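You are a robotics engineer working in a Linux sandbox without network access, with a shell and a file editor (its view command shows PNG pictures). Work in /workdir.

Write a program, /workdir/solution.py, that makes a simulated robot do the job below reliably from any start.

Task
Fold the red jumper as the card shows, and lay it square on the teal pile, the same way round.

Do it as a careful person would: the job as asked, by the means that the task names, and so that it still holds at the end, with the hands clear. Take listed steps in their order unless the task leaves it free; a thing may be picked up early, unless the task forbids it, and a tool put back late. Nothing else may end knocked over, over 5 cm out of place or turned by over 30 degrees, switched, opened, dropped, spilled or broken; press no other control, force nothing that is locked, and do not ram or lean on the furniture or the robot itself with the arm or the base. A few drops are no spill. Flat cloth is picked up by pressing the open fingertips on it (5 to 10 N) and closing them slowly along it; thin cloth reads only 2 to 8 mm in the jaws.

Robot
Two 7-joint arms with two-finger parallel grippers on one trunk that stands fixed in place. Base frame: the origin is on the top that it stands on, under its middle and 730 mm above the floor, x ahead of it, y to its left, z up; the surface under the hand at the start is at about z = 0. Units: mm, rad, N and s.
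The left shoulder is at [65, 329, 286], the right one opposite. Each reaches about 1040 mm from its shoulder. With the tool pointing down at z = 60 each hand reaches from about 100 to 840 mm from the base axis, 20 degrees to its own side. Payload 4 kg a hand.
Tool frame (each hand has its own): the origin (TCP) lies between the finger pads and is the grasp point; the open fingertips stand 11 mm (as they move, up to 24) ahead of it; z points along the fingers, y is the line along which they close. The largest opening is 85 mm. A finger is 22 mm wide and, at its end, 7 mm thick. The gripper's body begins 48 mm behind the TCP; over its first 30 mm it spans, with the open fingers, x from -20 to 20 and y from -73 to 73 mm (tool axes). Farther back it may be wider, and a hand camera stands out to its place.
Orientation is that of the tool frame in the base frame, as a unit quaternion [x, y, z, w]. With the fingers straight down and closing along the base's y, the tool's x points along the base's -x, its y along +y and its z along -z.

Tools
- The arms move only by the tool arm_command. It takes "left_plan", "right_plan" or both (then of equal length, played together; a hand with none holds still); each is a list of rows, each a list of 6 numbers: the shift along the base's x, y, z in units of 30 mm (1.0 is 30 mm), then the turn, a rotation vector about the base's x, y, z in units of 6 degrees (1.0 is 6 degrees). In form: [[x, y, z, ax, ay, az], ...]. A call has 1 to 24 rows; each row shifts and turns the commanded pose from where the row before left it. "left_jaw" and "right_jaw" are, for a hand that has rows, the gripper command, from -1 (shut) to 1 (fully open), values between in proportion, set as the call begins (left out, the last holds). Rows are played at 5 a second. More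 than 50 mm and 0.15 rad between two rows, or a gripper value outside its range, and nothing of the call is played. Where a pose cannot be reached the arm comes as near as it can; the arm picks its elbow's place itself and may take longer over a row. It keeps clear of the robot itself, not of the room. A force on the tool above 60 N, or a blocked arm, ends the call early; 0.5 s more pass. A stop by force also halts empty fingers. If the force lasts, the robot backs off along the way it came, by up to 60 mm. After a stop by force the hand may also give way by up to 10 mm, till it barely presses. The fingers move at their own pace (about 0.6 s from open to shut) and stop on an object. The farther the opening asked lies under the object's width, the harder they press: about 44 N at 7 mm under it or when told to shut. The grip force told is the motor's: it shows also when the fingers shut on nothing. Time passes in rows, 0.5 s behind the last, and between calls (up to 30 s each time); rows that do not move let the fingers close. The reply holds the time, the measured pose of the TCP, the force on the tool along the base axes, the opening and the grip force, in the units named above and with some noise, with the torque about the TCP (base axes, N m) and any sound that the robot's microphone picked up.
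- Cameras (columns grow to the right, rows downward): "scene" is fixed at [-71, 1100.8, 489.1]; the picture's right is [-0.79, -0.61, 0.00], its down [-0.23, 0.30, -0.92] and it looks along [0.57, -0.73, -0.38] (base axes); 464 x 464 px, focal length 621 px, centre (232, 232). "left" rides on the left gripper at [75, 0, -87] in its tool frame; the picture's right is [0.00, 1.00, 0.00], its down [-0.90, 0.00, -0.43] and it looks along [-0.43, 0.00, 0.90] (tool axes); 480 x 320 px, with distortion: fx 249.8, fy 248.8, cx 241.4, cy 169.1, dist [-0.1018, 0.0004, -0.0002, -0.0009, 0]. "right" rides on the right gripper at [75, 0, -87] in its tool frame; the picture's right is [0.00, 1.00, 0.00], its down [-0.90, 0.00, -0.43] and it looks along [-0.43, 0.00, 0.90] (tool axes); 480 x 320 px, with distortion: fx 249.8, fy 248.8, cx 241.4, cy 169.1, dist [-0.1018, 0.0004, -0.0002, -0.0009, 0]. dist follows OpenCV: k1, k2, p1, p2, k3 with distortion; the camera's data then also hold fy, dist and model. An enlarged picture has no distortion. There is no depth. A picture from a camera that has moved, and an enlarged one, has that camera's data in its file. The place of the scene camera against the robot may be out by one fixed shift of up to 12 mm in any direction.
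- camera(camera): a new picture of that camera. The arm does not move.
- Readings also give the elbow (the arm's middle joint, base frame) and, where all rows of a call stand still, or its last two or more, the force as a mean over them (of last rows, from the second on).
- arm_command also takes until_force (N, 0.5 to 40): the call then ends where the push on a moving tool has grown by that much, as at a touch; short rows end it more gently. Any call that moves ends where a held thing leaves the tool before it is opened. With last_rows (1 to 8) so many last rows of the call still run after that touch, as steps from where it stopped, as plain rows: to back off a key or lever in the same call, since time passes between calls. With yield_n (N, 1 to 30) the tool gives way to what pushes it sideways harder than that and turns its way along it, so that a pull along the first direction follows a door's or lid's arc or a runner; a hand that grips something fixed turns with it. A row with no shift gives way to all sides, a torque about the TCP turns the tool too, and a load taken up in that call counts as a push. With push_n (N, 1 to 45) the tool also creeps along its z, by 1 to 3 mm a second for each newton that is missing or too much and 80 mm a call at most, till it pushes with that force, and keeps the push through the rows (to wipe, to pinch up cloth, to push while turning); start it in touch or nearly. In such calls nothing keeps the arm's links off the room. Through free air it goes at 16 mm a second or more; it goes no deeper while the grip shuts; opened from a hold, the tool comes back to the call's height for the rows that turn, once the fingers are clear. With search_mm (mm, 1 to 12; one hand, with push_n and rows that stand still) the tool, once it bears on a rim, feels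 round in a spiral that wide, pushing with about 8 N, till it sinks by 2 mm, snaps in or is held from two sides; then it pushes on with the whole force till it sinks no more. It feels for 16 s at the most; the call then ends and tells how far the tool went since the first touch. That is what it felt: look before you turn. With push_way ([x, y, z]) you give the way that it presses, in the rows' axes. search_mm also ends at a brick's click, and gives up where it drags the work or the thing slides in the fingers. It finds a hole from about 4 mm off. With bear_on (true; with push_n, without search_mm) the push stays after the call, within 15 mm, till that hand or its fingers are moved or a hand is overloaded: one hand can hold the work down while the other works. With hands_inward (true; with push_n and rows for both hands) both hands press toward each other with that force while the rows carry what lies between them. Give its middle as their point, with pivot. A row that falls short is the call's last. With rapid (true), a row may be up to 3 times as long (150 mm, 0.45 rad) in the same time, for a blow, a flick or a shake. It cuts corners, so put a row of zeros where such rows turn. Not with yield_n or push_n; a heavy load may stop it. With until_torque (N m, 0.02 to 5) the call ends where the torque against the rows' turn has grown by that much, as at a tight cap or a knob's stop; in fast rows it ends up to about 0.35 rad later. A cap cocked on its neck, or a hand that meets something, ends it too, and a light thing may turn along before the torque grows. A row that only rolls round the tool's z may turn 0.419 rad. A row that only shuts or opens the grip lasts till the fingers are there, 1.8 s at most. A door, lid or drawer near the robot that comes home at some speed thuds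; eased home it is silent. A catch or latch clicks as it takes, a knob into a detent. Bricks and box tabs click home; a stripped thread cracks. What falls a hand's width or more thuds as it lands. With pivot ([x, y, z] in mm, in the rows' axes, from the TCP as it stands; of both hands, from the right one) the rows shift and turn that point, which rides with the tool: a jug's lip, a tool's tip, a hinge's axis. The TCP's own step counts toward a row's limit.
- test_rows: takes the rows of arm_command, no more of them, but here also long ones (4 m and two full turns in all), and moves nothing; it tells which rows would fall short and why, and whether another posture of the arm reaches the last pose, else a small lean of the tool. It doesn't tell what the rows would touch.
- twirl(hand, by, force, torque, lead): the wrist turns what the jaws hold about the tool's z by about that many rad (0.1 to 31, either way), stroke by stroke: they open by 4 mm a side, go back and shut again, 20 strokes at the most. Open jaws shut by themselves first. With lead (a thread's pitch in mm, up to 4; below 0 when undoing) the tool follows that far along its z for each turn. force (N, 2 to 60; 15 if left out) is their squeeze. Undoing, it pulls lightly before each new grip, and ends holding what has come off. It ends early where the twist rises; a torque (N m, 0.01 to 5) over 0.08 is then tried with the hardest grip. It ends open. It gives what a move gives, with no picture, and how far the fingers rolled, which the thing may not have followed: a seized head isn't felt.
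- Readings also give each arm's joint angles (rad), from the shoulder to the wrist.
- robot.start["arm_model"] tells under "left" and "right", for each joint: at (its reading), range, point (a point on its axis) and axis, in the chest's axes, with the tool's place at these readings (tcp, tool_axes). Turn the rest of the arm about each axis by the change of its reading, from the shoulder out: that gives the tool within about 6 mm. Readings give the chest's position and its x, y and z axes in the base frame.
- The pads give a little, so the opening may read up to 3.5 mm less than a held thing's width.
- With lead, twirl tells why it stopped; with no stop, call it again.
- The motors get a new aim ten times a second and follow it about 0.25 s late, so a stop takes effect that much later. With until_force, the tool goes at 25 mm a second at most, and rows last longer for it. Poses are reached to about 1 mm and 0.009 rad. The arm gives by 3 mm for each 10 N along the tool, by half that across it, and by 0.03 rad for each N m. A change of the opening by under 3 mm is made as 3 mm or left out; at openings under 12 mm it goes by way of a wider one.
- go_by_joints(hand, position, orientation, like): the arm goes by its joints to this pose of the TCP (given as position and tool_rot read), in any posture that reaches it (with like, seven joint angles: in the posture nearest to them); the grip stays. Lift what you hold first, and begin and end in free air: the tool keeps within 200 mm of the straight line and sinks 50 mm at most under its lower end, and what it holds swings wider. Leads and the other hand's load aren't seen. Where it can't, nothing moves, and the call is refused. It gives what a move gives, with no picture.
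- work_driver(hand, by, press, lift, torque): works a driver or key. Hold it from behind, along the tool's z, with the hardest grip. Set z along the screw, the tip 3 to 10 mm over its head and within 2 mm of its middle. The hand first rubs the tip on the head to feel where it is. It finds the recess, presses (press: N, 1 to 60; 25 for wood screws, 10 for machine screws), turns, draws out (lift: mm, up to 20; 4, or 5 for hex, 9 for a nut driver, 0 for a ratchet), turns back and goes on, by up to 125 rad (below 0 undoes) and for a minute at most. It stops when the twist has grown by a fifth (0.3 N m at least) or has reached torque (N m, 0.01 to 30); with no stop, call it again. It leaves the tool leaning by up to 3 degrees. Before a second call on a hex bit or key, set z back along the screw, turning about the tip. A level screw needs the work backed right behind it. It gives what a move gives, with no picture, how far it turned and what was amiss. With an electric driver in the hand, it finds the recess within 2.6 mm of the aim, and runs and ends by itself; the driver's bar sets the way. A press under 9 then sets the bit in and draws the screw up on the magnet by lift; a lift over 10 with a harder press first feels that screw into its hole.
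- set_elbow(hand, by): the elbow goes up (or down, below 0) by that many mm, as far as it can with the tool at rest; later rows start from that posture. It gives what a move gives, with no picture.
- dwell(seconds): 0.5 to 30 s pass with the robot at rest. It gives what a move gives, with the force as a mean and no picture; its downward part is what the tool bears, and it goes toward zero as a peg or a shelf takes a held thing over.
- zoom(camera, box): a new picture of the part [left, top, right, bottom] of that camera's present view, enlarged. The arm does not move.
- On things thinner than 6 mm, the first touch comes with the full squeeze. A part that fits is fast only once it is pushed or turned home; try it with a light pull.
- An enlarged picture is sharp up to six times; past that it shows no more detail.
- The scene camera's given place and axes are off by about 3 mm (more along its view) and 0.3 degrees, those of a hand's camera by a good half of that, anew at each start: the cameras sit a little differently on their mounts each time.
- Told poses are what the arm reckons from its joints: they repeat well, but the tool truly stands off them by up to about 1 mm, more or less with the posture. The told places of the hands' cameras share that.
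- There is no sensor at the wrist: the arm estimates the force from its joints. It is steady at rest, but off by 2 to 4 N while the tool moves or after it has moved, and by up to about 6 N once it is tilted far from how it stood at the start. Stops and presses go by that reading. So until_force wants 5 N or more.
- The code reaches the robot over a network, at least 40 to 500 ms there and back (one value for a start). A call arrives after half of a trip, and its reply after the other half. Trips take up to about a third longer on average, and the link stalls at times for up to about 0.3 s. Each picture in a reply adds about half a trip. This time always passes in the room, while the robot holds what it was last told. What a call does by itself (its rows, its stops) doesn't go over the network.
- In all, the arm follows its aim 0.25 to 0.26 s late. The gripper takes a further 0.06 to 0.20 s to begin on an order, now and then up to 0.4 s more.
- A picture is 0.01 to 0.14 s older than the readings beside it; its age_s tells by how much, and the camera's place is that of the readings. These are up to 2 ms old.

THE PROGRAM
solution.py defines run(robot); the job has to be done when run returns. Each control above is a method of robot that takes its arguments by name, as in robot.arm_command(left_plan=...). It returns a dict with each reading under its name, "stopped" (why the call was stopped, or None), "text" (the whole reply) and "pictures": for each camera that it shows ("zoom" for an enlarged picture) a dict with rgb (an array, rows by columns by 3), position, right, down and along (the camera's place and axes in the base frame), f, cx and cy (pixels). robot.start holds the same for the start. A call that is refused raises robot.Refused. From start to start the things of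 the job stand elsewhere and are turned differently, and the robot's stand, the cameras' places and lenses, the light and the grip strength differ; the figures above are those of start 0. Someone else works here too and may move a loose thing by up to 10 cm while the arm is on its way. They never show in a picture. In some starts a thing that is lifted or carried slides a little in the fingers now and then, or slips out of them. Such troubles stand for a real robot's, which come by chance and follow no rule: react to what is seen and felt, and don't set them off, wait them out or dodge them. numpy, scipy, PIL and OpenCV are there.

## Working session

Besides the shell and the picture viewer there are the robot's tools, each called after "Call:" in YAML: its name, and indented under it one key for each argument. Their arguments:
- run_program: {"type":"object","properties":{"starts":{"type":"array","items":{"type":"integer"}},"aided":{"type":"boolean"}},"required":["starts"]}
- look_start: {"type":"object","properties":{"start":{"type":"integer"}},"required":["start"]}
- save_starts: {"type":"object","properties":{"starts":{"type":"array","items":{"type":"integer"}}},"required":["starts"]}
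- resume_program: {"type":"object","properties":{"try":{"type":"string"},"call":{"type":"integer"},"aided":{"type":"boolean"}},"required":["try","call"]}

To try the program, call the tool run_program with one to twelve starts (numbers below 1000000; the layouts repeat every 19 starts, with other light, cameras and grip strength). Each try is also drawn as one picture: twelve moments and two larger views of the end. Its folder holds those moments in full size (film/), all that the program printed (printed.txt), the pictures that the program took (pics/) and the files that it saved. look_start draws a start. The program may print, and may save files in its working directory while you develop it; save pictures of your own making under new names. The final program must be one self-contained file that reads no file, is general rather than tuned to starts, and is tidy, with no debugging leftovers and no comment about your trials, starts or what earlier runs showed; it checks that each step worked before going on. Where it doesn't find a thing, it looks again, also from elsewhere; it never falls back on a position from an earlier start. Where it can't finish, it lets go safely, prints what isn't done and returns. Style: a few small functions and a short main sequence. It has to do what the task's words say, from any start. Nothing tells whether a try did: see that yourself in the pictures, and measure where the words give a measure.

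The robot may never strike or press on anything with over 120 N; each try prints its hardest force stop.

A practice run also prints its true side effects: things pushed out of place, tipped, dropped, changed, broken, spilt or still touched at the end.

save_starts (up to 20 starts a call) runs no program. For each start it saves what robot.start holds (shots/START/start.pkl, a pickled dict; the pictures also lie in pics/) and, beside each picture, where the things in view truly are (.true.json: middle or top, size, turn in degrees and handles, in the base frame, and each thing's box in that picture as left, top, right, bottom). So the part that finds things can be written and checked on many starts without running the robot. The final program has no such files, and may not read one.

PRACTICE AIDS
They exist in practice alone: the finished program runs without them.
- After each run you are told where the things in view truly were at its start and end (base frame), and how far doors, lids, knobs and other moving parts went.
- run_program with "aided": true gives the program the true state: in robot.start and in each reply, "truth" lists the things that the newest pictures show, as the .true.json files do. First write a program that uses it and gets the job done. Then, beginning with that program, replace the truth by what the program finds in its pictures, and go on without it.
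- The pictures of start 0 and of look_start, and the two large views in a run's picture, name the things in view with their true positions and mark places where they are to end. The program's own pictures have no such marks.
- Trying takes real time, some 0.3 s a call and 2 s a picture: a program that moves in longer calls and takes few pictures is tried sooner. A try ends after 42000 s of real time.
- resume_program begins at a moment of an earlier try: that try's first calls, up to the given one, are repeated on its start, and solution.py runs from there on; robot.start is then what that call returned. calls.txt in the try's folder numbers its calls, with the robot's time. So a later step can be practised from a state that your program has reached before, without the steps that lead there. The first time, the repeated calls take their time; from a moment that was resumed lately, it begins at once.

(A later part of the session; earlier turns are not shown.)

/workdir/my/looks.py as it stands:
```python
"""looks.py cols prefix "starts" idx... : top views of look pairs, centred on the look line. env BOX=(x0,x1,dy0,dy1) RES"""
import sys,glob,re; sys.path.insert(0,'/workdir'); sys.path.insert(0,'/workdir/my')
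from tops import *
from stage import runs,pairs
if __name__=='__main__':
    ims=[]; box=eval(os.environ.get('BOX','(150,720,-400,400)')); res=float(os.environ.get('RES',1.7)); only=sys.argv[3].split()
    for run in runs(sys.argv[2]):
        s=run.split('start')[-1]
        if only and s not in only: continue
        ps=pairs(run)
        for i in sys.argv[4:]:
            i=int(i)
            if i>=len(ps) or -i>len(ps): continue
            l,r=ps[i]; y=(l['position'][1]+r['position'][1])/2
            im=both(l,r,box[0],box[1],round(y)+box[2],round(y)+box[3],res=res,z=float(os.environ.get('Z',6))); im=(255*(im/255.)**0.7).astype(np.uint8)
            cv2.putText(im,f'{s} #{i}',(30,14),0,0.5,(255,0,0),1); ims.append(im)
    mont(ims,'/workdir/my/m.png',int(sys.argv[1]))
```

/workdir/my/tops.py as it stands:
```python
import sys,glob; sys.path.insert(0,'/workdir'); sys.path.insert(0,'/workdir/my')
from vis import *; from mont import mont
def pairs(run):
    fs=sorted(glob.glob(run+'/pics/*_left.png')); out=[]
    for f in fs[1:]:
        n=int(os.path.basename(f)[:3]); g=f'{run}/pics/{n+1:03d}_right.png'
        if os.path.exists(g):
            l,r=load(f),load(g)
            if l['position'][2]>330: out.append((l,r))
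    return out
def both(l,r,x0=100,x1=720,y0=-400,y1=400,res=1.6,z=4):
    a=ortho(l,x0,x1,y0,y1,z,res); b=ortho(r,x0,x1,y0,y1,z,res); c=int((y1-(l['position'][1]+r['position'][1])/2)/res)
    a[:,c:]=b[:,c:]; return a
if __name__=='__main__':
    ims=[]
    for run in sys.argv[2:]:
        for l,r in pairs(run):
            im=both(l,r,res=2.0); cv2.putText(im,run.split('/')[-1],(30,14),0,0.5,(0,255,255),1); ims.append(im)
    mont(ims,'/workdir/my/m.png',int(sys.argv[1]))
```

```bash
cd /workdir && grep -v "File\|^    [a-z_]*(\|\^\^\|Traceback\|FINAL\|\[laid\|elbow\|variant" runs/039_start1340/log.txt | sed -e 's/real=[0-9]* //' | cut -c1-170 | head -24;  BOX="(110,650,-380,380)" RES=1.9 python3 my/looks.py 3 039 "1340" 0 1 2 3; cp my/m.png my/m2.png; BOX="(220,660,-330,330)" RES=1.6 python3 my/looks.py 3 039 "1344" 1 2 -4 -3 -2 -1
```

```text
[heap] t=27.8 l:[438, 386, 181, 90, 6, 0] F[2, 0, 0] w39.6 sw2 r:[440, 165, 181, -86, 0, 0] F[1, 0, 1] w40.4 sw-4
    tips [446.2 328.9] [460.7 158.2]
[down] t=44.0 l:[457, 330, 6, -116, 7, 0] F[0, 0, 4] w29.6 sw1 r:[471, 159, 4, -62, 0, 0] F[0, 0, 9] w29.6 sw0
[shut] t=45.9 l:[457, 330, 6, -115, 7, 0] F[0, 1, 5] w4.0 sw1 r:[471, 159, 5, -62, 0, 0] F[-1, 0, 7] w4.0 sw-1
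    truth centre=[419, 257, 23] own_corners=[[471, 342, 5], [477, 146, 9], [426, 208, 9], [365, 271, 3]] neck=[488, 257, 1] top_z=86 0.19
[lift] t=54.3 l:[324, 347, 200, -7, 0, 0] F[1, 1, -1] w3.6 sw1 r:[323, -49, 200, 19, 0, 0] F[0, 0, 1] w3.6 sw-2
      left [0.199, -0.003, 0.258, 2.159, 0.01, 0.986, 0.182] [61.0, 335.0, 706.9]
      right [0.937, 0.272, 0.154, 1.824, -0.047, 1.052, -0.436] [131.9, -241.0, 691.0]
[slack] t=59.0 l:[146, 362, 325, 90, -32, 0] F[3, 3, -2] w3.6 sw3 r:[146, -253, 325, 90, -32, 0] F[0, 2, 0] w3.6 sw2
      left [0.091, -0.087, 0.195, 1.97, 0.073, 1.813, -1.473] [25.0, 339.0, 705.0]
      right [0.545, -0.07, 0.253, 1.955, -0.148, 1.789, 1.283] [39.0, -349.1, 705.8]
[up -0.7 3.1] t=61.6 l:[145, 389, 325, 90, -33, 0] F[0, -1, -1] w3.6 sw3 r:[146, -281, 325, 90, -33, 0] F[0, 3, 1] w3.6 sw3
[drawn] t=68.6 l:[358, 366, 12, 70, 0, 0] F[0, 0, 1] w3.6 sw-3 r:[357, -258, 12, 110, 0, 0] F[0, 3, 0] w3.2 sw-6
      left [-0.024, 0.534, 0.136, 2.337, -0.265, 0.281, -0.822] [274.9, 341.1, 647.0]
      right [0.403, 0.545, 0.229, 2.318, -0.394, 0.316, 2.096] [264.0, -249.1, 645.1]
[look] t=87.4 l:[283, 149, 380, 90, 0, 6] F[0, 2, -1] w40.8 sw1 r:[283, -111, 380, -90, 0, -6] F[-1, 0, 0] w40.4 sw3
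    truth centre=[272, 47, 6] own_corners=[[321, 365, 16], [361, -234, 27], [216, -113, 1], [221, 200, 1]] neck=[174, 42, 2] top_z=31 0.6
    hem [159.3 158. ] [171.3 -50. ] 318.7
[down] t=98.3 l:[142, 158, 4, 78, 6, 14] F[2, 2, 4] w33.6 sw-5 r:[155, -49, 3, 90, 3, 7] F[1, 0, 9] w34.8 sw8
[shut] t=100.6 l:[159, 158, 4, 78, 6, 12] F[0, 1, 4] w3.2 sw-6 r:[172, -49, 3, 90, 3, 6] F[0, 3, 8] w4.0 sw8
[flipped] t=115.3 l:[509, 171, 8, 90, -9, 0] F[-1, 2, 1] w3.2 sw-38 r:[509, -43, 8, 90, -10, 1] F[0, 0, 0] w4.0 sw-34
[look] t=139.2 l:[282, 149, 380, 90, 0, 6] F[-1, 4, -1] w40.4 sw1 r:[284, -111, 379, -90, 0, -6] F[-1, 0, 2] w40.0 sw2
    truth centre=[372, 45, 5] own_corners=[[321, 356, 16], [372, -234, 28], [274, -126, 1], [243, 181, 1]] neck=[210, 21, 2] top_z=31 0.85
    spread fault 3.0 220:74/-25 280:248/-149 340:336/-294 ends 206 556
```

View /workdir/my/m2.png

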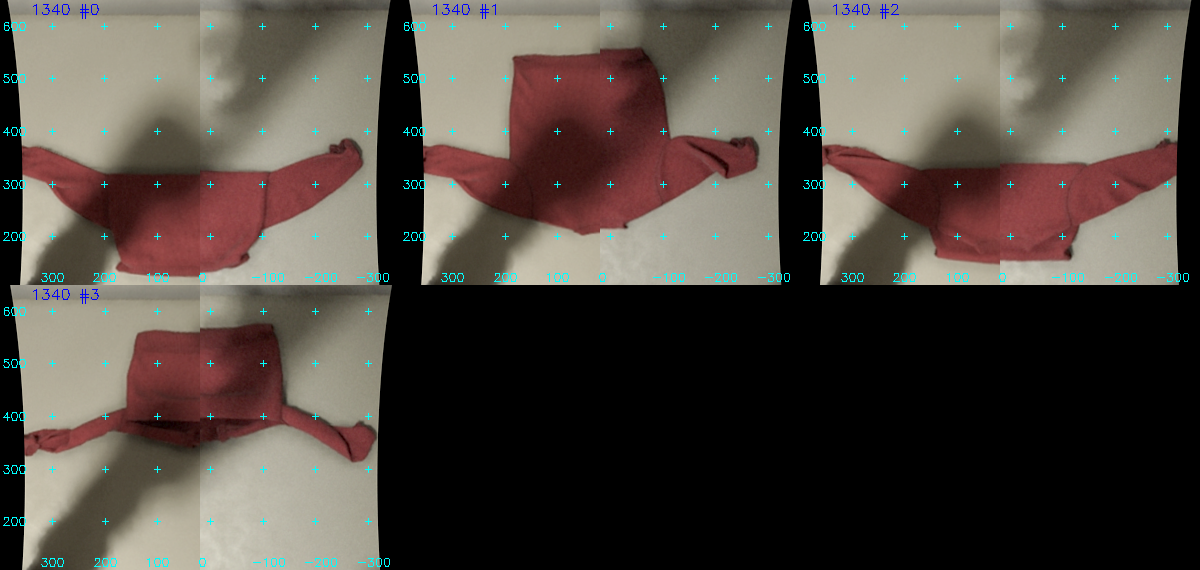

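View /workdir/my/m.png

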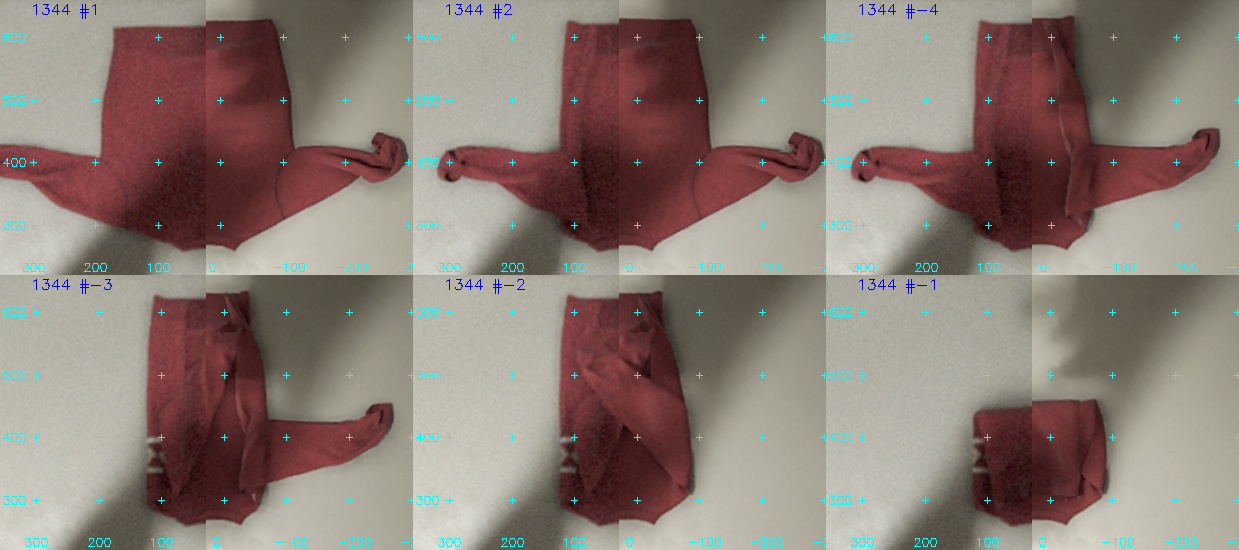

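```bash
cd /workdir && wc -l src/* && cat src/a_motion.py src/b_vision.py
```

```text
  381 src/a_motion.py
  153 src/b_vision.py
   93 src/c_hands.py
  449 src/d_steps.py
    2 src/v.py
   38 src/x_air.py
   27 src/x_elbow.py
   52 src/z_dev.py
 1195 total
"""Folds the red jumper as the card shows and lays it on the teal pile.

Lengths are in mm and angles in degrees. A pose is that of the shut fingertips:
x, y, z, the heading of the hand's camera, and how far the tool points off the
vertical along x and y. On the jumper, u runs from the neck to the hem and v to
the robot's left.
"""
from functools import partial

import cv2
import numpy as np
from scipy.spatial.transform import Rotation, Slerp

HANDS = ('left', 'right')
SIDE = {'left': 1, 'right': -1}
OTHER = {'left': 'right', 'right': 'left'}

UPPER_ARM, FOREARM, HAND, TIP = 421, 314, 334, 24
CARD_HALF, CARD_HEIGHT, CARD_SLOPE = 210, 265, 0.5
CARD_TO_WALL, CARD_TO_CORNER, SHELF_DEPTH, SHELF_HEIGHT = 223, 1180, 250, 608
NEAREST, FARTHEST, MOST_BEND = 256, 722, 1.94


class Trouble(Exception):
    """A step did not work."""


class Knock(Exception):
    """A hand has met something hard, so the room is not as it seemed."""


# ---------------------------------------------------------------- geometry

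def unit(angle):
    return np.array([np.cos(np.radians(angle)), np.sin(np.radians(angle))])


def bearing(vector):
    return np.degrees(np.arctan2(vector[1], vector[0]))


def wrap(angle, period=360):
    return (angle + period / 2) % period - period / 2


def length(vectors):
    return np.linalg.norm(vectors, axis=-1, keepdims=True)


class Frame:
    """Axes u, v on the table."""

    def __init__(self, origin, angle):
        self.origin, self.angle = np.array(origin, float), angle
        self.u, self.v = unit(angle), unit(angle + 90)

    def at(self, u, v):
        return self.origin + u * self.u + v * self.v

    def local(self, points):
        return (points - self.origin) @ np.array([self.u, self.v]).T


def pose(xy, z, heading, lean=(0, 0)):
    return np.array([*xy, z, heading, *lean], float)


def shifted(p, xy=(0, 0), z=0):
    return p + pose(xy, z, 0)


def rotation(p):
    lean = np.stack([p[..., 5], -p[..., 4], 0 * p[..., 4]], -1)
    turn = Rotation.from_rotvec(p[..., 3:4] * [0, 0, 1], degrees=True)
    return Rotation.from_rotvec(lean, degrees=True) * turn * Rotation.from_quat([1, 0, 0, 0])


def shoulder(hand):
    return np.array([60, 330 * SIDE[hand], 286.0])


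def wrist_at(p):
    return p[..., :3] - rotation(p).apply([0, 0, HAND])


def hand_parts(path, wrist):
    """The middles of the gripper's body and of its camera."""
    body = path[:, :3] + (wrist - path[:, :3]) / 3
    return body, body + 75 * np.c_[unit(path[:, 3]).T, 0 * path[:, 3]]


def drawn_back(width):
    """How far the open fingertips stand behind the shut ones."""
    return np.interp(width, [0, 20, 40, 60, 85], [0, 0.4, 2.1, 5.6, 13])


def elbow_at(hand, wrist, swing):
    """Where the elbow is when it is swung outward by that angle from its highest place."""
    reach = length(wrist - shoulder(hand))
    along = (wrist - shoulder(hand)) / reach
    out = np.cross([0, 0, 1], along)
    out /= length(out)
    foot = (UPPER_ARM ** 2 - FOREARM ** 2 + reach ** 2) / (2 * reach)
    radius = np.sqrt(np.maximum(UPPER_ARM ** 2 - foot ** 2, 1))
    up, aside = unit(swing)
    return shoulder(hand) + foot * along + radius * (up * np.cross(along, out) + aside * SIDE[hand] * out)


def arm_points(hand, wrist, swings):
    """Points along the forearm and the upper arm, for each of these swings."""
    elbows, parts = elbow_at(hand, wrist, np.c_[swings]), np.linspace(0, 1, 5)[:, None, None]
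    return np.concatenate([elbows + parts * (wrist - elbows), elbows + parts[1:3] * (shoulder(hand) - elbows)])


def leans_back(hand, wrists):
    """Whether the upper arm passes the upright on this path; there a swing of the elbow would twist the shoulder."""
    return length(wrists - shoulder(hand) - [0, 0, UPPER_ARM]).min() < FOREARM + 5


def joint_angles(hand, wrist, turn, swing):
    elbow = elbow_at(hand, wrist, swing)
    upper = elbow - shoulder(hand)
    ahead = np.sign(upper[:2] @ (wrist - shoulder(hand))[:2])
    j1, j2 = np.radians(bearing(ahead * upper)), ahead * np.arccos(upper[2] / UPPER_ARM)
    link = Rotation.from_euler('ZY', [j1, j2])
    fore = link.inv().apply(wrist - elbow)
    j3, j4 = np.radians(bearing(fore)), np.arccos(fore[2] / length(fore)[0])
    link = link * Rotation.from_euler('ZY', [j3, j4])
    j5, j6, j7 = (link.inv() * turn).as_euler('ZYZ')
    k = SIDE[hand]
    return np.array([-k * j1, j2, k * j3, j4, k * j5, j6, k * wrap(j7 - np.pi, 2 * np.pi)])


def drifting(hand, wrists, turns, swing):
    """The swings of the elbow along a path on which the arm moves its joints as little as it can."""
    swings = [swing]
    for i in range(1, len(wrists)):
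        before = joint_angles(hand, wrists[i - 1], turns[i - 1], swings[-1])
        same, more = (wrap(joint_angles(hand, wrists[i], turns[i], swings[-1] + a) - before, np.pi) for a in (0, 1))
        swings.append(swings[-1] - np.clip((more - same) @ same / ((more - same) @ (more - same)), -6, 6))
    return np.array(swings)[:, None]


# ---------------------------------------------------------------- moving

class Arms:
    """Moves the hands along paths and keeps wrists and elbows clear of the room."""

    def __init__(self, robot):
        self.robot, self.state = robot, robot.start
        self.card = None
        self.heading, self.sunk = {}, dict.fromkeys(HANDS, 0)
        for hand in HANDS:
            azimuth = bearing(np.array(self.state[hand + '_position']) - shoulder(hand))
            self.heading[hand] = azimuth - SIDE[hand] * np.degrees(self.state[hand + '_joint angles'][6])

    @property
    def wall(self):
        return self.card[0] + CARD_TO_WALL

    def pose(self, hand):
        tool = Rotation.from_quat(self.state[hand + '_tool_rot'])
        axis = tool.apply([0, 0, 1])
        lean = unit(bearing(axis)) * np.degrees(np.arccos(np.clip(-axis[2], -1, 1)))
        upright = Rotation.from_rotvec([-lean[1], lean[0], 0], degrees=True) * tool
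        heading = self.heading[hand] + wrap(bearing(upright.apply([1, 0, 0])) - self.heading[hand])
        return np.array([*(self.state[hand + '_position'] + TIP * axis + self.sunk[hand]), heading, *lean])

    def width(self, hand):
        return self.state[hand + '_width']

    def wrist_flipped(self, hand):
        """Whether the wrist is bent backward, which leaves the hand little room to turn."""
        return self.state[hand + '_joint angles'][5] < 0

    def overlap(self, points, radius):
        """How far, along x, balls at these points reach into the wall, its shelf or the card."""
        x, y, z = (points + [radius, 0, 0]).T
        shelf = np.minimum(x - (self.wall - SHELF_DEPTH), 3 * (z + radius - SHELF_HEIGHT))
        card = np.min([x + radius / 4 - self.card[0] - CARD_SLOPE * np.minimum(z, CARD_HEIGHT),
                       2 * (CARD_HEIGHT + radius - z), 2 * (CARD_HALF + radius - abs(y - self.card[1]))], 0)
        return np.max([x - self.wall, shelf, card, 0 * x], 0)

    def swing(self, hand):
        """By how much the elbow is swung outward now."""
        elbows = elbow_at(hand, wrist_at(self.pose(hand)), np.arange(-90, 91)[:, None])
        return np.argmin(length(elbows - self.state[hand + '_elbow'])) - 90

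    def elbow_overlap(self, hand, wrists, swing):
        """How far, for each place of the wrist, the elbow reaches into the shelf and into the side wall."""
        elbows = elbow_at(hand, wrists, swing)
        (x, y, z), axle = elbows.T, np.cross(elbows - shoulder(hand), wrists - elbows)
        needed = np.interp(abs(axle / length(axle)).T[0], [0.65, 0.85], [85, 101])
        gap = np.hypot(np.maximum(self.wall - SHELF_DEPTH - x, 0), np.maximum(SHELF_HEIGHT - z, 0))
        return np.maximum([needed - gap, self.card[1] - CARD_TO_CORNER + 133 - y], 0)

    def elbow_fault(self, hand, wrists, swings, margin):
        return max(self.elbow_overlap(hand, wrists, swings + off).max() for off in (-margin, 0, margin))

    def swing_elbow(self, hand, swing):
        """Lifts or lowers the elbow toward that swing, as far as that goes without passing over the top."""
        wrist, now = wrist_at(self.pose(hand)), self.swing(hand)
        aim = np.sign(now) * max(swing * np.sign(now), 12)
        if abs(aim - now) > 4 and (swing * now > 0 or abs(now) > 12):
            by = elbow_at(hand, wrist, aim)[2] - elbow_at(hand, wrist, now)[2]
            self.state = self.robot.set_elbow(hand=hand, by=float(by))

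    def can_flip(self, hand):
        """Whether the hand has the free air that its arm needs to go by its joints."""
        p = self.pose(hand)
        return p[2] > 45 and length(p[:3] - self.pose(OTHER[hand])[:3])[0] > 150

    def swing_costs(self, hand, wrists, turns, rows):
        """For each swing that the elbow could take, how badly it would fare in the next rows of this path."""
        now, near = self.swing(hand), wrists[:rows]
        drift = drifting(hand, near, turns[:rows], now) - now
        outward = self.elbow_fault(hand, wrists, 10, 12) / 4

        def cost(a):
            on_way = self.elbow_overlap(hand, wrists[0], np.linspace(now, a, 12)[:, None]).max(0)
            return (self.elbow_fault(hand, near, a + drift, 4 if a == now else 9) + abs(a - now) / 15
                    + outward * (a + drift.max() > (-3 if a == now else -9)) + 3 * max(on_way.max() - max(on_way[0], 8), 0))
        free = self.can_flip(hand)
        swings = [a for a in range(-51, 82, 3) if abs(a) > 10 and abs(a - now) > 4 and (free or a * now > 0)]
        return {a: cost(a) for a in [now] + swings if a >= now or elbow_at(hand, wrists[0], a)[0] > 40}

    def mind_elbows(self, costs):
        """Takes the cheapest pair of swings that keeps the arms apart."""
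        left, right = (costs.get(h, {self.swing(h): 0}) for h in HANDS)
        limbs = [arm_points(h, wrist_at(self.pose(h)), list(c)) for h, c in zip(HANDS, (left, right))]
        gaps = length(limbs[0][:, None, :, None] - limbs[1][:, None]).min((0, 1, 4))
        total = np.hypot(np.c_[list(left.values())], list(right.values())) + 2 * np.maximum(138 - gaps, 0)
        best = {h: list(c)[i] for h, c, i in zip(HANDS, (left, right), np.unravel_index(total.argmin(), total.shape))}
        for hand in sorted((h for h in HANDS if best[h] != self.swing(h)), key=lambda h: self.swing(h) - best[h]):
            swing, p = best[hand], self.pose(hand)
            say('    elbow', hand, self.swing(hand), '->', swing, wrist_at(p).round(), 'cost', round(total.min()), 'gap', round(gaps.flat[total.argmin()]))  # dev
            self.swing_elbow(hand, swing)
            if self.can_flip(hand) and self.swing(hand) * swing <= 0 and abs(self.swing(hand) - swing) > 6:
                self.go_by_joints(hand, p, np.clip(swing, -12, 12))
                self.swing_elbow(hand, swing)
            if abs(self.swing(hand) - swing) > 6: say('    elbow got', self.swing(hand))  # dev

    def is_tight(self, hand, wrists, turns):
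        """Whether the elbow may meet something on this path; from an upright upper arm, it can drift either way."""
        upright = abs(self.state[hand + '_joint angles'][1]) < 0.2
        swings = [10, drifting(hand, wrists, turns, self.swing(hand))] + ([-20] if upright else [])
        if any(self.elbow_fault(hand, wrists, swing, 12) for swing in swings[2:]) and not any(self.elbow_fault(hand, wrists, swing, 12) for swing in swings[:2]): say('    newly tight', hand, wrists[0].round(), wrists[-1].round())  # dev
        return any(self.elbow_fault(hand, wrists, swing, 12) for swing in swings)

    def safe_rows(self, hand, wrists, turns):
        """How many rows can be played before the elbow has to be seen to again."""
        drift = drifting(hand, wrists[:7], turns[:7], -30) + 30
        return max([2] + [n for n in range(3, 7) if not self.elbow_fault(hand, wrists[:n + 1], drift[:n + 1] - 30, 6)])

    def wrist_push(self, hand, paths, wrists):
        """The shift that takes the wrist into reach, and it and the camera away from all that they could meet."""
        tips, wrist = paths[hand][:, :3], wrists[hand]
        (body, camera), (other_body, other_camera) = (hand_parts(paths[h], wrists[h]) for h in (hand, OTHER[hand]))
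        reach = length(wrist - shoulder(hand))
        push = (wrist - shoulder(hand)) / reach * (np.clip(reach, NEAREST, FARTHEST) - reach)
        forearm = (wrist - elbow_at(hand, wrist, 0)) / FOREARM
        inward, outward = (2 * self.elbow_overlap(hand, wrist, swing)[0] for swing in (-22, 22))
        can_retreat = np.clip((reach[:, 0] - NEAREST - 20) / 40, 0, 1)
        knuckles = [tips + 0.22 * (wrist - tips) + 48 * k * np.c_[unit(paths[hand][:, 3] + 90).T, 0 * reach] for k in (-1, 1)]
        push[:, 0] -= np.max([self.overlap(wrist - back * forearm, room) for back, room in ((0, 68), (80, 52), (160, 56))]
                             + [4 * self.overlap(knuckle, 14) for knuckle in knuckles]
                             + [3 * self.overlap(camera, 26), inward * can_retreat], 0)
        push[:, 1] -= SIDE[hand] * np.minimum(inward, outward) * (1 - can_retreat)
        for h, part, room in ((hand, 0.4, 130), (OTHER[hand], 0.4, 135), (OTHER[hand], 1, 175)):
            off = (tips + part * (wrist - tips) - shoulder(h)) * [1, 1, 0]
            push[:, :1] += np.maximum(room - length(off), 0) / part
        bend = np.arccos(np.clip((forearm * (tips - wrist)).sum(1, keepdims=True) / HAND, -1, 1))
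        push -= forearm * 150 * np.maximum(bend - MOST_BEND, 0)
        for off, room in ((wrist - wrists[OTHER[hand]], 175), (camera - other_body, 88), (body - other_camera, 88)):
            push += off / length(off) * np.maximum(room - length(off), 0) * 88 / room
        return push

    def eased(self, paths):
        """The tool's turns along the paths, leant no more than the wrists need."""
        count = len(next(iter(paths.values())))
        both = {h: paths.get(h, np.tile(self.pose(h), (count, 1))) for h in HANDS}
        wanted = {h: -rotation(both[h]).apply([0, 0, 1]) for h in HANDS}
        wrist = {h: both[h][:, :3] + HAND * wanted[h] for h in HANDS}
        for _ in range(150):
            for h, path in paths.items():
                back = wrist[h] + 0.6 * self.wrist_push(h, both, wrist) - path[:, :3]
                wrist[h][1:] = (path[:, :3] + HAND * back / length(back))[1:]
        turns = {}
        for h, path in paths.items():
            back = (wrist[h] - path[:, :3]) / HAND
            least = np.c_[np.cross(wanted[h], back), 1 + (wanted[h] * back).sum(1)]
            turns[h] = Rotation.from_quat(least) * rotation(path)
        return turns

    def leant(self, hand, p, nearest=NEAREST):
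        """The pose, leant across the fingers where that brings it into reach and leaves both tips level."""
        def cost(q):
            reach = length(wrist_at(q) - shoulder(hand))[0]
            return abs(reach - np.clip(reach, nearest, FARTHEST)) + 2 * length(q - p)[0]
        return min((p + pose((0, 0), 0, 0, a * unit(p[3])) for a in range(-28, 29)), key=cost)

    def touching(self, goals, width, press):
        """The goals at the height where the lowest fingertip is that far into the table."""
        turns = self.eased({h: np.array([shifted(g, z=-press - g[2])] * 2) for h, g in goals.items()})
        corners = [[x, y * (width / 2 + 7), -drawn_back(width)] for x in (-11, 11) for y in (-1, 1)]
        return {h: pose(g[:2], -press - turns[h][1].apply(corners)[:, 2].min(), g[3], g[4:]) for h, g in goals.items()}

    def rows(self, goals, step, turn):
        """Places and turns of the tool, one for each row, through the goals."""
        knots = len(next(iter(goals.values())))
        fine = np.linspace(0, knots, 24 * knots + 1)
        paths = {h: np.array([np.interp(fine, range(knots + 1), c) for c in np.vstack([self.pose(h), g]).T]).T
                 for h, g in goals.items()}
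        for h, path in paths.items():
            out = path[1:, :3] - shoulder(h)
            path[1:, :2] -= (out / length(out) * np.maximum(length(out) - (FARTHEST + HAND - 6), 0))[:, :2]
        turns = self.eased(paths)
        places = {h: paths[h][:, :3] - turns[h].apply([0, 0, TIP]) for h in paths}
        cost = [length(np.diff(places[h], axis=0))[:, 0] / step for h in paths]
        cost += [np.degrees((turns[h][1:] * turns[h][:-1].inv()).magnitude()) / turn for h in paths]
        clock = np.r_[0, np.cumsum(np.max(cost, 0) + 1e-6)]
        stops = clock[::24]
        ticks = np.concatenate([[0]] + [np.linspace(a, b, int(np.ceil(b - a)) + 1)[1:] for a, b in zip(stops, stops[1:])])
        return {h: (np.array([np.interp(ticks, clock, c) for c in places[h].T]).T,
                    Slerp(clock, turns[h])(np.minimum(ticks, clock[-1]))) for h in paths}

    def move(self, goals, jaw=None, step=48, turn=8, pressing=False):
        """Takes each hand in goals through its pose or list of poses, both in step."""
        goals = {h: np.reshape(g, (-1, 6)) for h, g in goals.items()}
        rows = self.rows(goals, step, turn)
        count = len(next(iter(rows.values()))[0]) - 1
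        wrists = {h: places - turns.apply([0, 0, HAND - TIP]) for h, (places, turns) in rows.items()}
        tight = [h for h in rows if self.is_tight(h, wrists[h], rows[h][1])]
        last = 0
        while last < count:
            call, first = {}, last
            size = min([24] + [self.safe_rows(h, wrists[h][first:], rows[h][1][first:]) for h in tight])
            last = first + -((first - count) // -((first - count) // size))
            self.mind_elbows({h: self.swing_costs(h, wrists[h][first:], rows[h][1][first:], last + 3 - first)
                              for h in tight if not leans_back(h, wrists[h][first:])})
            for h, (places, turns) in rows.items():
                spins = (turns[first + 1:last + 1] * turns[first:last].inv()).as_rotvec(degrees=True)
                call[h + '_plan'] = np.c_[np.diff(places[first:last + 1], axis=0) / 30, spins / 6].tolist()
                if jaw is not None:
                    call[h + '_jaw'] = jaw / 42.5 - 1
            self.state = self.robot.arm_command(**call)
            for h, (places, turns) in rows.items():
                self.sunk[h] = (places[last] - self.state[h + '_position']) * (pressing and not self.state['stopped'])
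                for aim in turns[first + 1:last + 1].apply([1, 0, 0]):
                    self.heading[h] += wrap(bearing(aim) - self.heading[h])
            if 'force' in (self.state['stopped'] or ''):
                raise Knock('a hand met something hard')
            miss = max(length(places[last] - self.state[h + '_position'])[0] for h, (places, _) in rows.items())
            if miss > 30:
                raise Trouble(f"a move ended {miss:.0f} mm short ({self.state['stopped'] or 'out of reach'})")

    def hold(self, hands, jaw):
        self.move({h: self.pose(h) for h in hands}, jaw)

    def go_by_joints(self, hand, p, swing):
        try:
            self.state = self.robot.go_by_joints(hand=hand, position=self.state[hand + '_position'],
                                                 orientation=rotation(p).as_quat().tolist(),
                                                 like=joint_angles(hand, wrist_at(p), rotation(p), swing).tolist())
            self.heading[hand] = p[3]
        except self.robot.Refused:
            return

    def unwind(self, hand, heading=None):
        """Brings a free arm into its plain posture, elbow up as far as there is room, and turns the hand."""
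        p = self.pose(hand)
        p[3] = p[3] if heading is None else heading
        swing = min(range(0, -37, -3), key=lambda a: self.elbow_fault(hand, wrist_at(p)[None], a, 9))
        self.swing_elbow(hand, swing)
        if abs(joint_angles(hand, wrist_at(p), rotation(p), swing) - self.state[hand + '_joint angles']).max() > 0.45:
            self.go_by_joints(hand, p, swing)
        if abs(self.heading[hand] - p[3]) > 30:
            self.move({hand: p})

    def picture(self, camera):
        return self.robot.camera(camera=camera)['pictures'][camera]


# ---------------------------------------------------------------- seeing

RED, TEAL, PILE_HEIGHT, PILE_HALF = 0.17, -0.08, 51, 86
BODY_LENGTH, SHOULDER_OUT = 355, 152
FOLD_AT_SHOULDER, FOLD_AT_HEM = 94, 76
GRID = np.stack(np.meshgrid(np.arange(0, 780, 2.0), np.arange(-640, 900, 2.0), indexing='ij'), -1)


def project(picture, points):
    off = points - np.array(picture['position'])
    depth = np.maximum(off @ picture['along'], 1e-3)
    x, y = off @ picture['right'] / depth, off @ picture['down'] / depth
    k1, k2, p1, p2, k3 = picture.get('dist', np.zeros(5))
    r = np.minimum(x * x + y * y, 2.5)
    gain = 1 + r * (k1 + r * (k2 + r * k3))
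    x, y = x * gain + 2 * p1 * x * y + p2 * (r + 2 * x * x), y * gain + p1 * (r + 2 * y * y) + 2 * p2 * x * y
    return picture['cx'] + picture['f'] * x, picture['cy'] + picture.get('fy', picture['f']) * y


def redness(picture):
    """Above zero on red cloth and below it on teal, whatever the light."""
    rgb = cv2.GaussianBlur(picture['rgb'].astype(np.float32), (0, 0), 0.7)
    rgb *= 150 / np.percentile(rgb[:190].reshape(-1, 3), 60, axis=0)
    return (rgb[..., 0] - rgb[..., 1]) / (rgb.sum(-1) + 25)


def sample(picture, image, xy, z):
    """The image's values at a grid of places; 0 where they are out of view."""
    points = np.dstack([xy, np.broadcast_to(z, xy.shape[:2])])
    column, row = (a.astype(np.float32) for a in project(picture, points))
    return cv2.remap(image, column, row, cv2.INTER_LINEAR)


def largest_patch(mask, gap=3, link=1):
    """The table points of the largest part of a mask on GRID, its gaps filled and near pieces counted in."""
    mask = cv2.morphologyEx(mask.astype(np.uint8), cv2.MORPH_CLOSE, np.ones((gap, gap), np.uint8))
    mask = cv2.medianBlur(mask, 3)
    count, labels, stats, _ = cv2.connectedComponentsWithStats(cv2.dilate(mask, np.ones((link, link), np.uint8)))
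    return GRID[labels * mask == 1 + np.argmax(stats[1:, 4])] if count > 1 else np.empty((0, 2))


def find_card(picture, near=None):
    """The middle of the card's foot, from its four red figures; None if they don't show."""
    feet = GRID[120::2, 320::2]
    figures = [(y, z) for y in (-108, -92, 92, 108) for z in (93, 113, 180, 215)]
    blanks = [(y, z) for y in (-160, -45, 0, 45, 160) for z in (103, 160)] + [(y, z) for y in (-100, 100) for z in (60, 143)]
    red = np.clip(redness(picture) / 0.12, 0, 1).astype(np.float32)
    on, off = (np.mean([sample(picture, red, feet + [CARD_SLOPE * z, y], z) for y, z in spots], 0)
               for spots in (figures, blanks))
    score = cv2.GaussianBlur(on - off, (0, 0), 1.5)
    if near is not None:
        score[length(feet - near)[..., 0] > 115] = 0
    return feet[np.unravel_index(np.argmax(score), score.shape)] if score.max() > 0.25 else None


def find_pile(picture):
    """The frame of the teal pile seen from above, u toward its collar; None if it is not all in view."""
    red = sample(picture, redness(picture), GRID, PILE_HEIGHT - 6)
    teal = largest_patch(red < TEAL, 15)
    if len(teal) < 100:
        return None
    centre, size, angle = cv2.minAreaRect(teal.astype(np.float32))
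    if not 165 < min(size) <= max(size) < 225:
        return None
    frames = [Frame(centre, wrap(angle + turn + 2)) for turn in (0, 90, 180, 270)]
    inside = (abs(frames[0].local(GRID)) < 72).all(-1)
    band = GRID[inside & (red > 0.4 * np.median(red[inside]))]
    return min(frames, key=lambda f: f.local(band)[:, 0].mean() + f.local(band)[:, 0].std())


def pile_shift(picture, pile):
    """How far the pile's collar end shows beyond where it lay."""
    teal = pile.local(GRID[sample(picture, redness(picture), GRID, PILE_HEIGHT - 6) < TEAL])
    end = teal[(abs(teal - [95, 0]) < [45, 80]).all(1), 0]
    return max(np.percentile(end, 97) - PILE_HALF, 0) if len(end) > 60 else 0


def misfit(picture, pile):
    """By how much the worst edge of the red jumper is off that of the pile."""
    points = pile.local(largest_patch(sample(picture, redness(picture), GRID, 76) > RED, 15)) - [pile_shift(picture, pile), 0]
    return max(abs(k * edge(points, axis, k, -70, 70) - PILE_HALF) for axis in (0, 1) for k in (-1, 1))


def find_band(picture, pile):
    """How far along the pile the upper line of the red jumper's band lies, and how it is turned."""
    red, local = sample(picture, redness(picture), GRID, 78), pile.local(GRID)
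    collar = edge(pile.local(largest_patch(red > RED, 15)), 0, 1, -60, 60)
    inside = (abs(local[..., 1]) < 60) & (abs(local[..., 0] - collar + 85) < 45)
    band = local[inside & (red < 0.6 * np.median(red[inside]))]
    left, right = edge(band, 0, 1, 16, 56), edge(band, 0, 1, -56, -16)
    return (left + right) / 2, bearing([72, right - left])


def find_collar(picture, pile, line):
    """How far off the pile's middle the collar lies, from the dark arc of its seam above the band's line."""
    light = np.log(picture['rgb'][..., 0].astype(np.float32) + 8)
    seams = np.clip(cv2.GaussianBlur(light, (0, 0), 2) - cv2.GaussianBlur(light, (0, 0), 0.7), -0.03, 0.03)
    u, v = np.mgrid[12:28, -48:49][..., None]
    score = sum(sample(picture, seams, pile.at(line + u + 0.016 * t * t, v + t), 70) for t in range(-48, 49, 2))
    return v.flat[score.argmax()]


def find_tip(points, direction):
    """The middle of the cloth's outermost tip in that direction."""
    if not len(points):
        raise Trouble('the red jumper is out of view')
    tip = points[np.argmax(points @ unit(direction))]
    return points[length(points - tip)[:, 0] < 40].mean(0)


def edge(points, axis, sign, low, high):
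    """The cloth's usual outer limit along one axis, between two values of the other."""
    across = points[:, 1 - axis]
    strips = [points[(across >= a) & (across < a + 4), axis] for a in np.arange(low, high, 4)]
    limits = [(sign * strip).max() for strip in strips if len(strip)]
    if not limits:
        raise Trouble('the jumper does not lie as it should')
    return sign * (np.median(limits) + 0.7)


def sides(points, u):
    """The left and the right edge of the jumper's body at u."""
    body = points[abs(points[:, 1]) < 185]
    return np.array([edge(body, 1, k, u - 8, u + 8) for k in (1, -1)])


def find_body(points):
    """The frame of the spread jumper, from its hem and its sides."""
    body = Frame((0, np.median(points[points[:, 0] > points[:, 0].max() - 100, 1])), 0)
    back = np.array([-150, -120, -90, -60, -30])
    for _ in range(3):
        local = body.local(points)
        hem = edge(local, 0, 1, -70, 70)
        slope, v = np.polyfit(back, [sides(local, hem + b).mean() for b in back], 1)
        skew = (edge(local, 0, 1, v - 95, v - 35) - edge(local, 0, 1, v + 35, v + 95)) / 130
        angle = body.angle + bearing([1, 0.6 * slope + 0.4 * skew])
        body = Frame(body.at(hem, v) - BODY_LENGTH * unit(angle), angle)
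    return body


def find_cuff(points, k):
    """The middle of the end of the sleeve that lies out to side k, and the sleeve's direction."""
    root = np.array([96, 40 * k])
    sleeve = points[k * points[:, 1] > max(FOLD_AT_SHOULDER + 15, (k * points[:, 1]).max() - 70)] - root
    if len(sleeve) < 20:
        raise Trouble('the cuff was not found')
    end = sleeve[length(sleeve)[:, 0] > length(sleeve).max() - 45]
    along = end @ unit(bearing(end.mean(0)))
    reach = np.percentile(along, 97)
    direction = bearing(end[along > reach - 22].mean(0))
    return root + reach * unit(direction), direction
```

```bash
cd /workdir && cat src/c_hands.py
```

```text
# ---------------------------------------------------------------- handling and looking

def arc(start, end, rise, count=6):
    """Poses over an arch from one pose to another."""
    part = np.linspace(0, np.pi, count + 1)[1:, None]
    return start + (end - start) * (1 - np.cos(part)) / 2 + np.sin(part) * pose((0, 0), rise, 0)


def pinch(arms, grips, width, inward=(0, 0), press=0.5):
    """Presses the open fingertips on the cloth and shuts them, the outer one sliding inward to the grip."""
    slide = np.array(inward) * width / 2
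    if any(arms.overlap(g[:3], 22) for g in grips.values()):
        raise Trouble('the jumper lies too near to the wall or the card')
    for again in range(3):
        grips = {h: arms.leant(h, shifted(g, again * 3 * np.array(inward))) for h, g in grips.items()}
        down = arms.touching({h: shifted(g, -slide) for h, g in grips.items()}, width, press + again)
        arms.move({h: [shifted(g, z=np.clip(arms.pose(h)[2], 60, 110)), shifted(g, z=50)] for h, g in down.items()}, jaw=width)
        arms.move(down, step=25, pressing=True)
        log(arms, 'down')  # dev
        arms.move({h: [g, g] for h, g in arms.touching(grips, 0, press + again).items()}, jaw=0, step=20, pressing=True)
        log(arms, 'shut')  # dev
        grips = {h: g for h, g in grips.items() if arms.width(h) < 1.2}
        if not grips:
            return
        arms.hold(grips, width)
        arms.move({h: shifted(arms.pose(h), z=60) for h in grips})
    raise Trouble('the fingers did not catch the cloth')


def check_held(arms, hands):
    if any(arms.width(h) < 0.7 for h in hands):
        raise Trouble('the jumper slipped out of the fingers')


def let_go(arms, hands, way, width=26):
    """Opens the fingers, strokes the edge flat along that way and lifts them."""
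    log(arms, 'laid')  # dev
    arms.hold(hands, width)
    arms.move({h: [shifted(arms.pose(h), way, 9), shifted(arms.pose(h), way, 75)] for h in hands})


def put_down(arms):
    """Lowers whatever the hands hold, opens them and lifts them clear."""
    holding = [h for h in HANDS if 0.7 < arms.width(h) < 20]
    for goal, hands, jaw in ((lambda p: shifted(p, z=min(100 - p[2], 0)), holding, None), (lambda p: p, HANDS, 40),
                             (lambda p: shifted(p, (-15, 0), max(170 - p[2], 0)), HANDS, 40)):
        try:
            if hands:
                arms.move({h: goal(arms.pose(h)) for h in hands}, jaw)
        except (Trouble, Knock):
            continue


def aside(arms, hand, y):
    """A pose where the hand waits on its own side of the line y."""
    return pose((arms.wall - 320, max(y + 330 * SIDE[hand], arms.card[1] - 920)), 155, 45 * SIDE[hand])


def outward(hand, xy):
    """The heading that puts the camera on the hand's own side, as far as its wrist turns."""
    k = SIDE[hand]
    return k * min(90, 138 + k * bearing(xy - shoulder(hand)[:2]))


def look(arms, y):
    """The table points that the jumper covers, each half seen by the hand above it."""
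    back, above = {}, {}
    for h, k in SIDE.items():
        p, xy = arms.pose(h), np.array([min(arms.wall - 360, 350), y + 130 * k])
        above[h] = pose(xy, 380, outward(h, xy), (0, 6 * k))
        back[h] = [shifted(p, z=max(100 - p[2], 0)),
                   pose((np.clip(p[0], xy[0] - 60, xy[0] + 40), y + k * max(k * (p[1] - y), 130)), max(p[2], 170),
                        p[3] if arms.wrist_flipped(h) else above[h][3])]
    for goals in (back, above):
        arms.move(goals, jaw=40)
        for h in HANDS:
            arms.unwind(h, above[h][3])
    log(arms, 'look')  # dev
    left, right = (sample(p, redness(p), GRID, 8) for p in map(arms.picture, HANDS))
    show_truth(arms)  # dev
    arms.move({h: shifted(arms.pose(h), z=-210) for h in HANDS})
    points = largest_patch(np.where(GRID[..., 1] > y, left, right) > RED)
    if len(points) < 300:
        raise Trouble('the red jumper was not found')
    return points


def look_down(arms, xy):
    """A picture from straight above that place, taken with the left hand leant clear of the shelf."""
    arms.move({'left': pose(xy + [38, -50], 300, 90, (20, 12))})
    return arms.picture('left')
```

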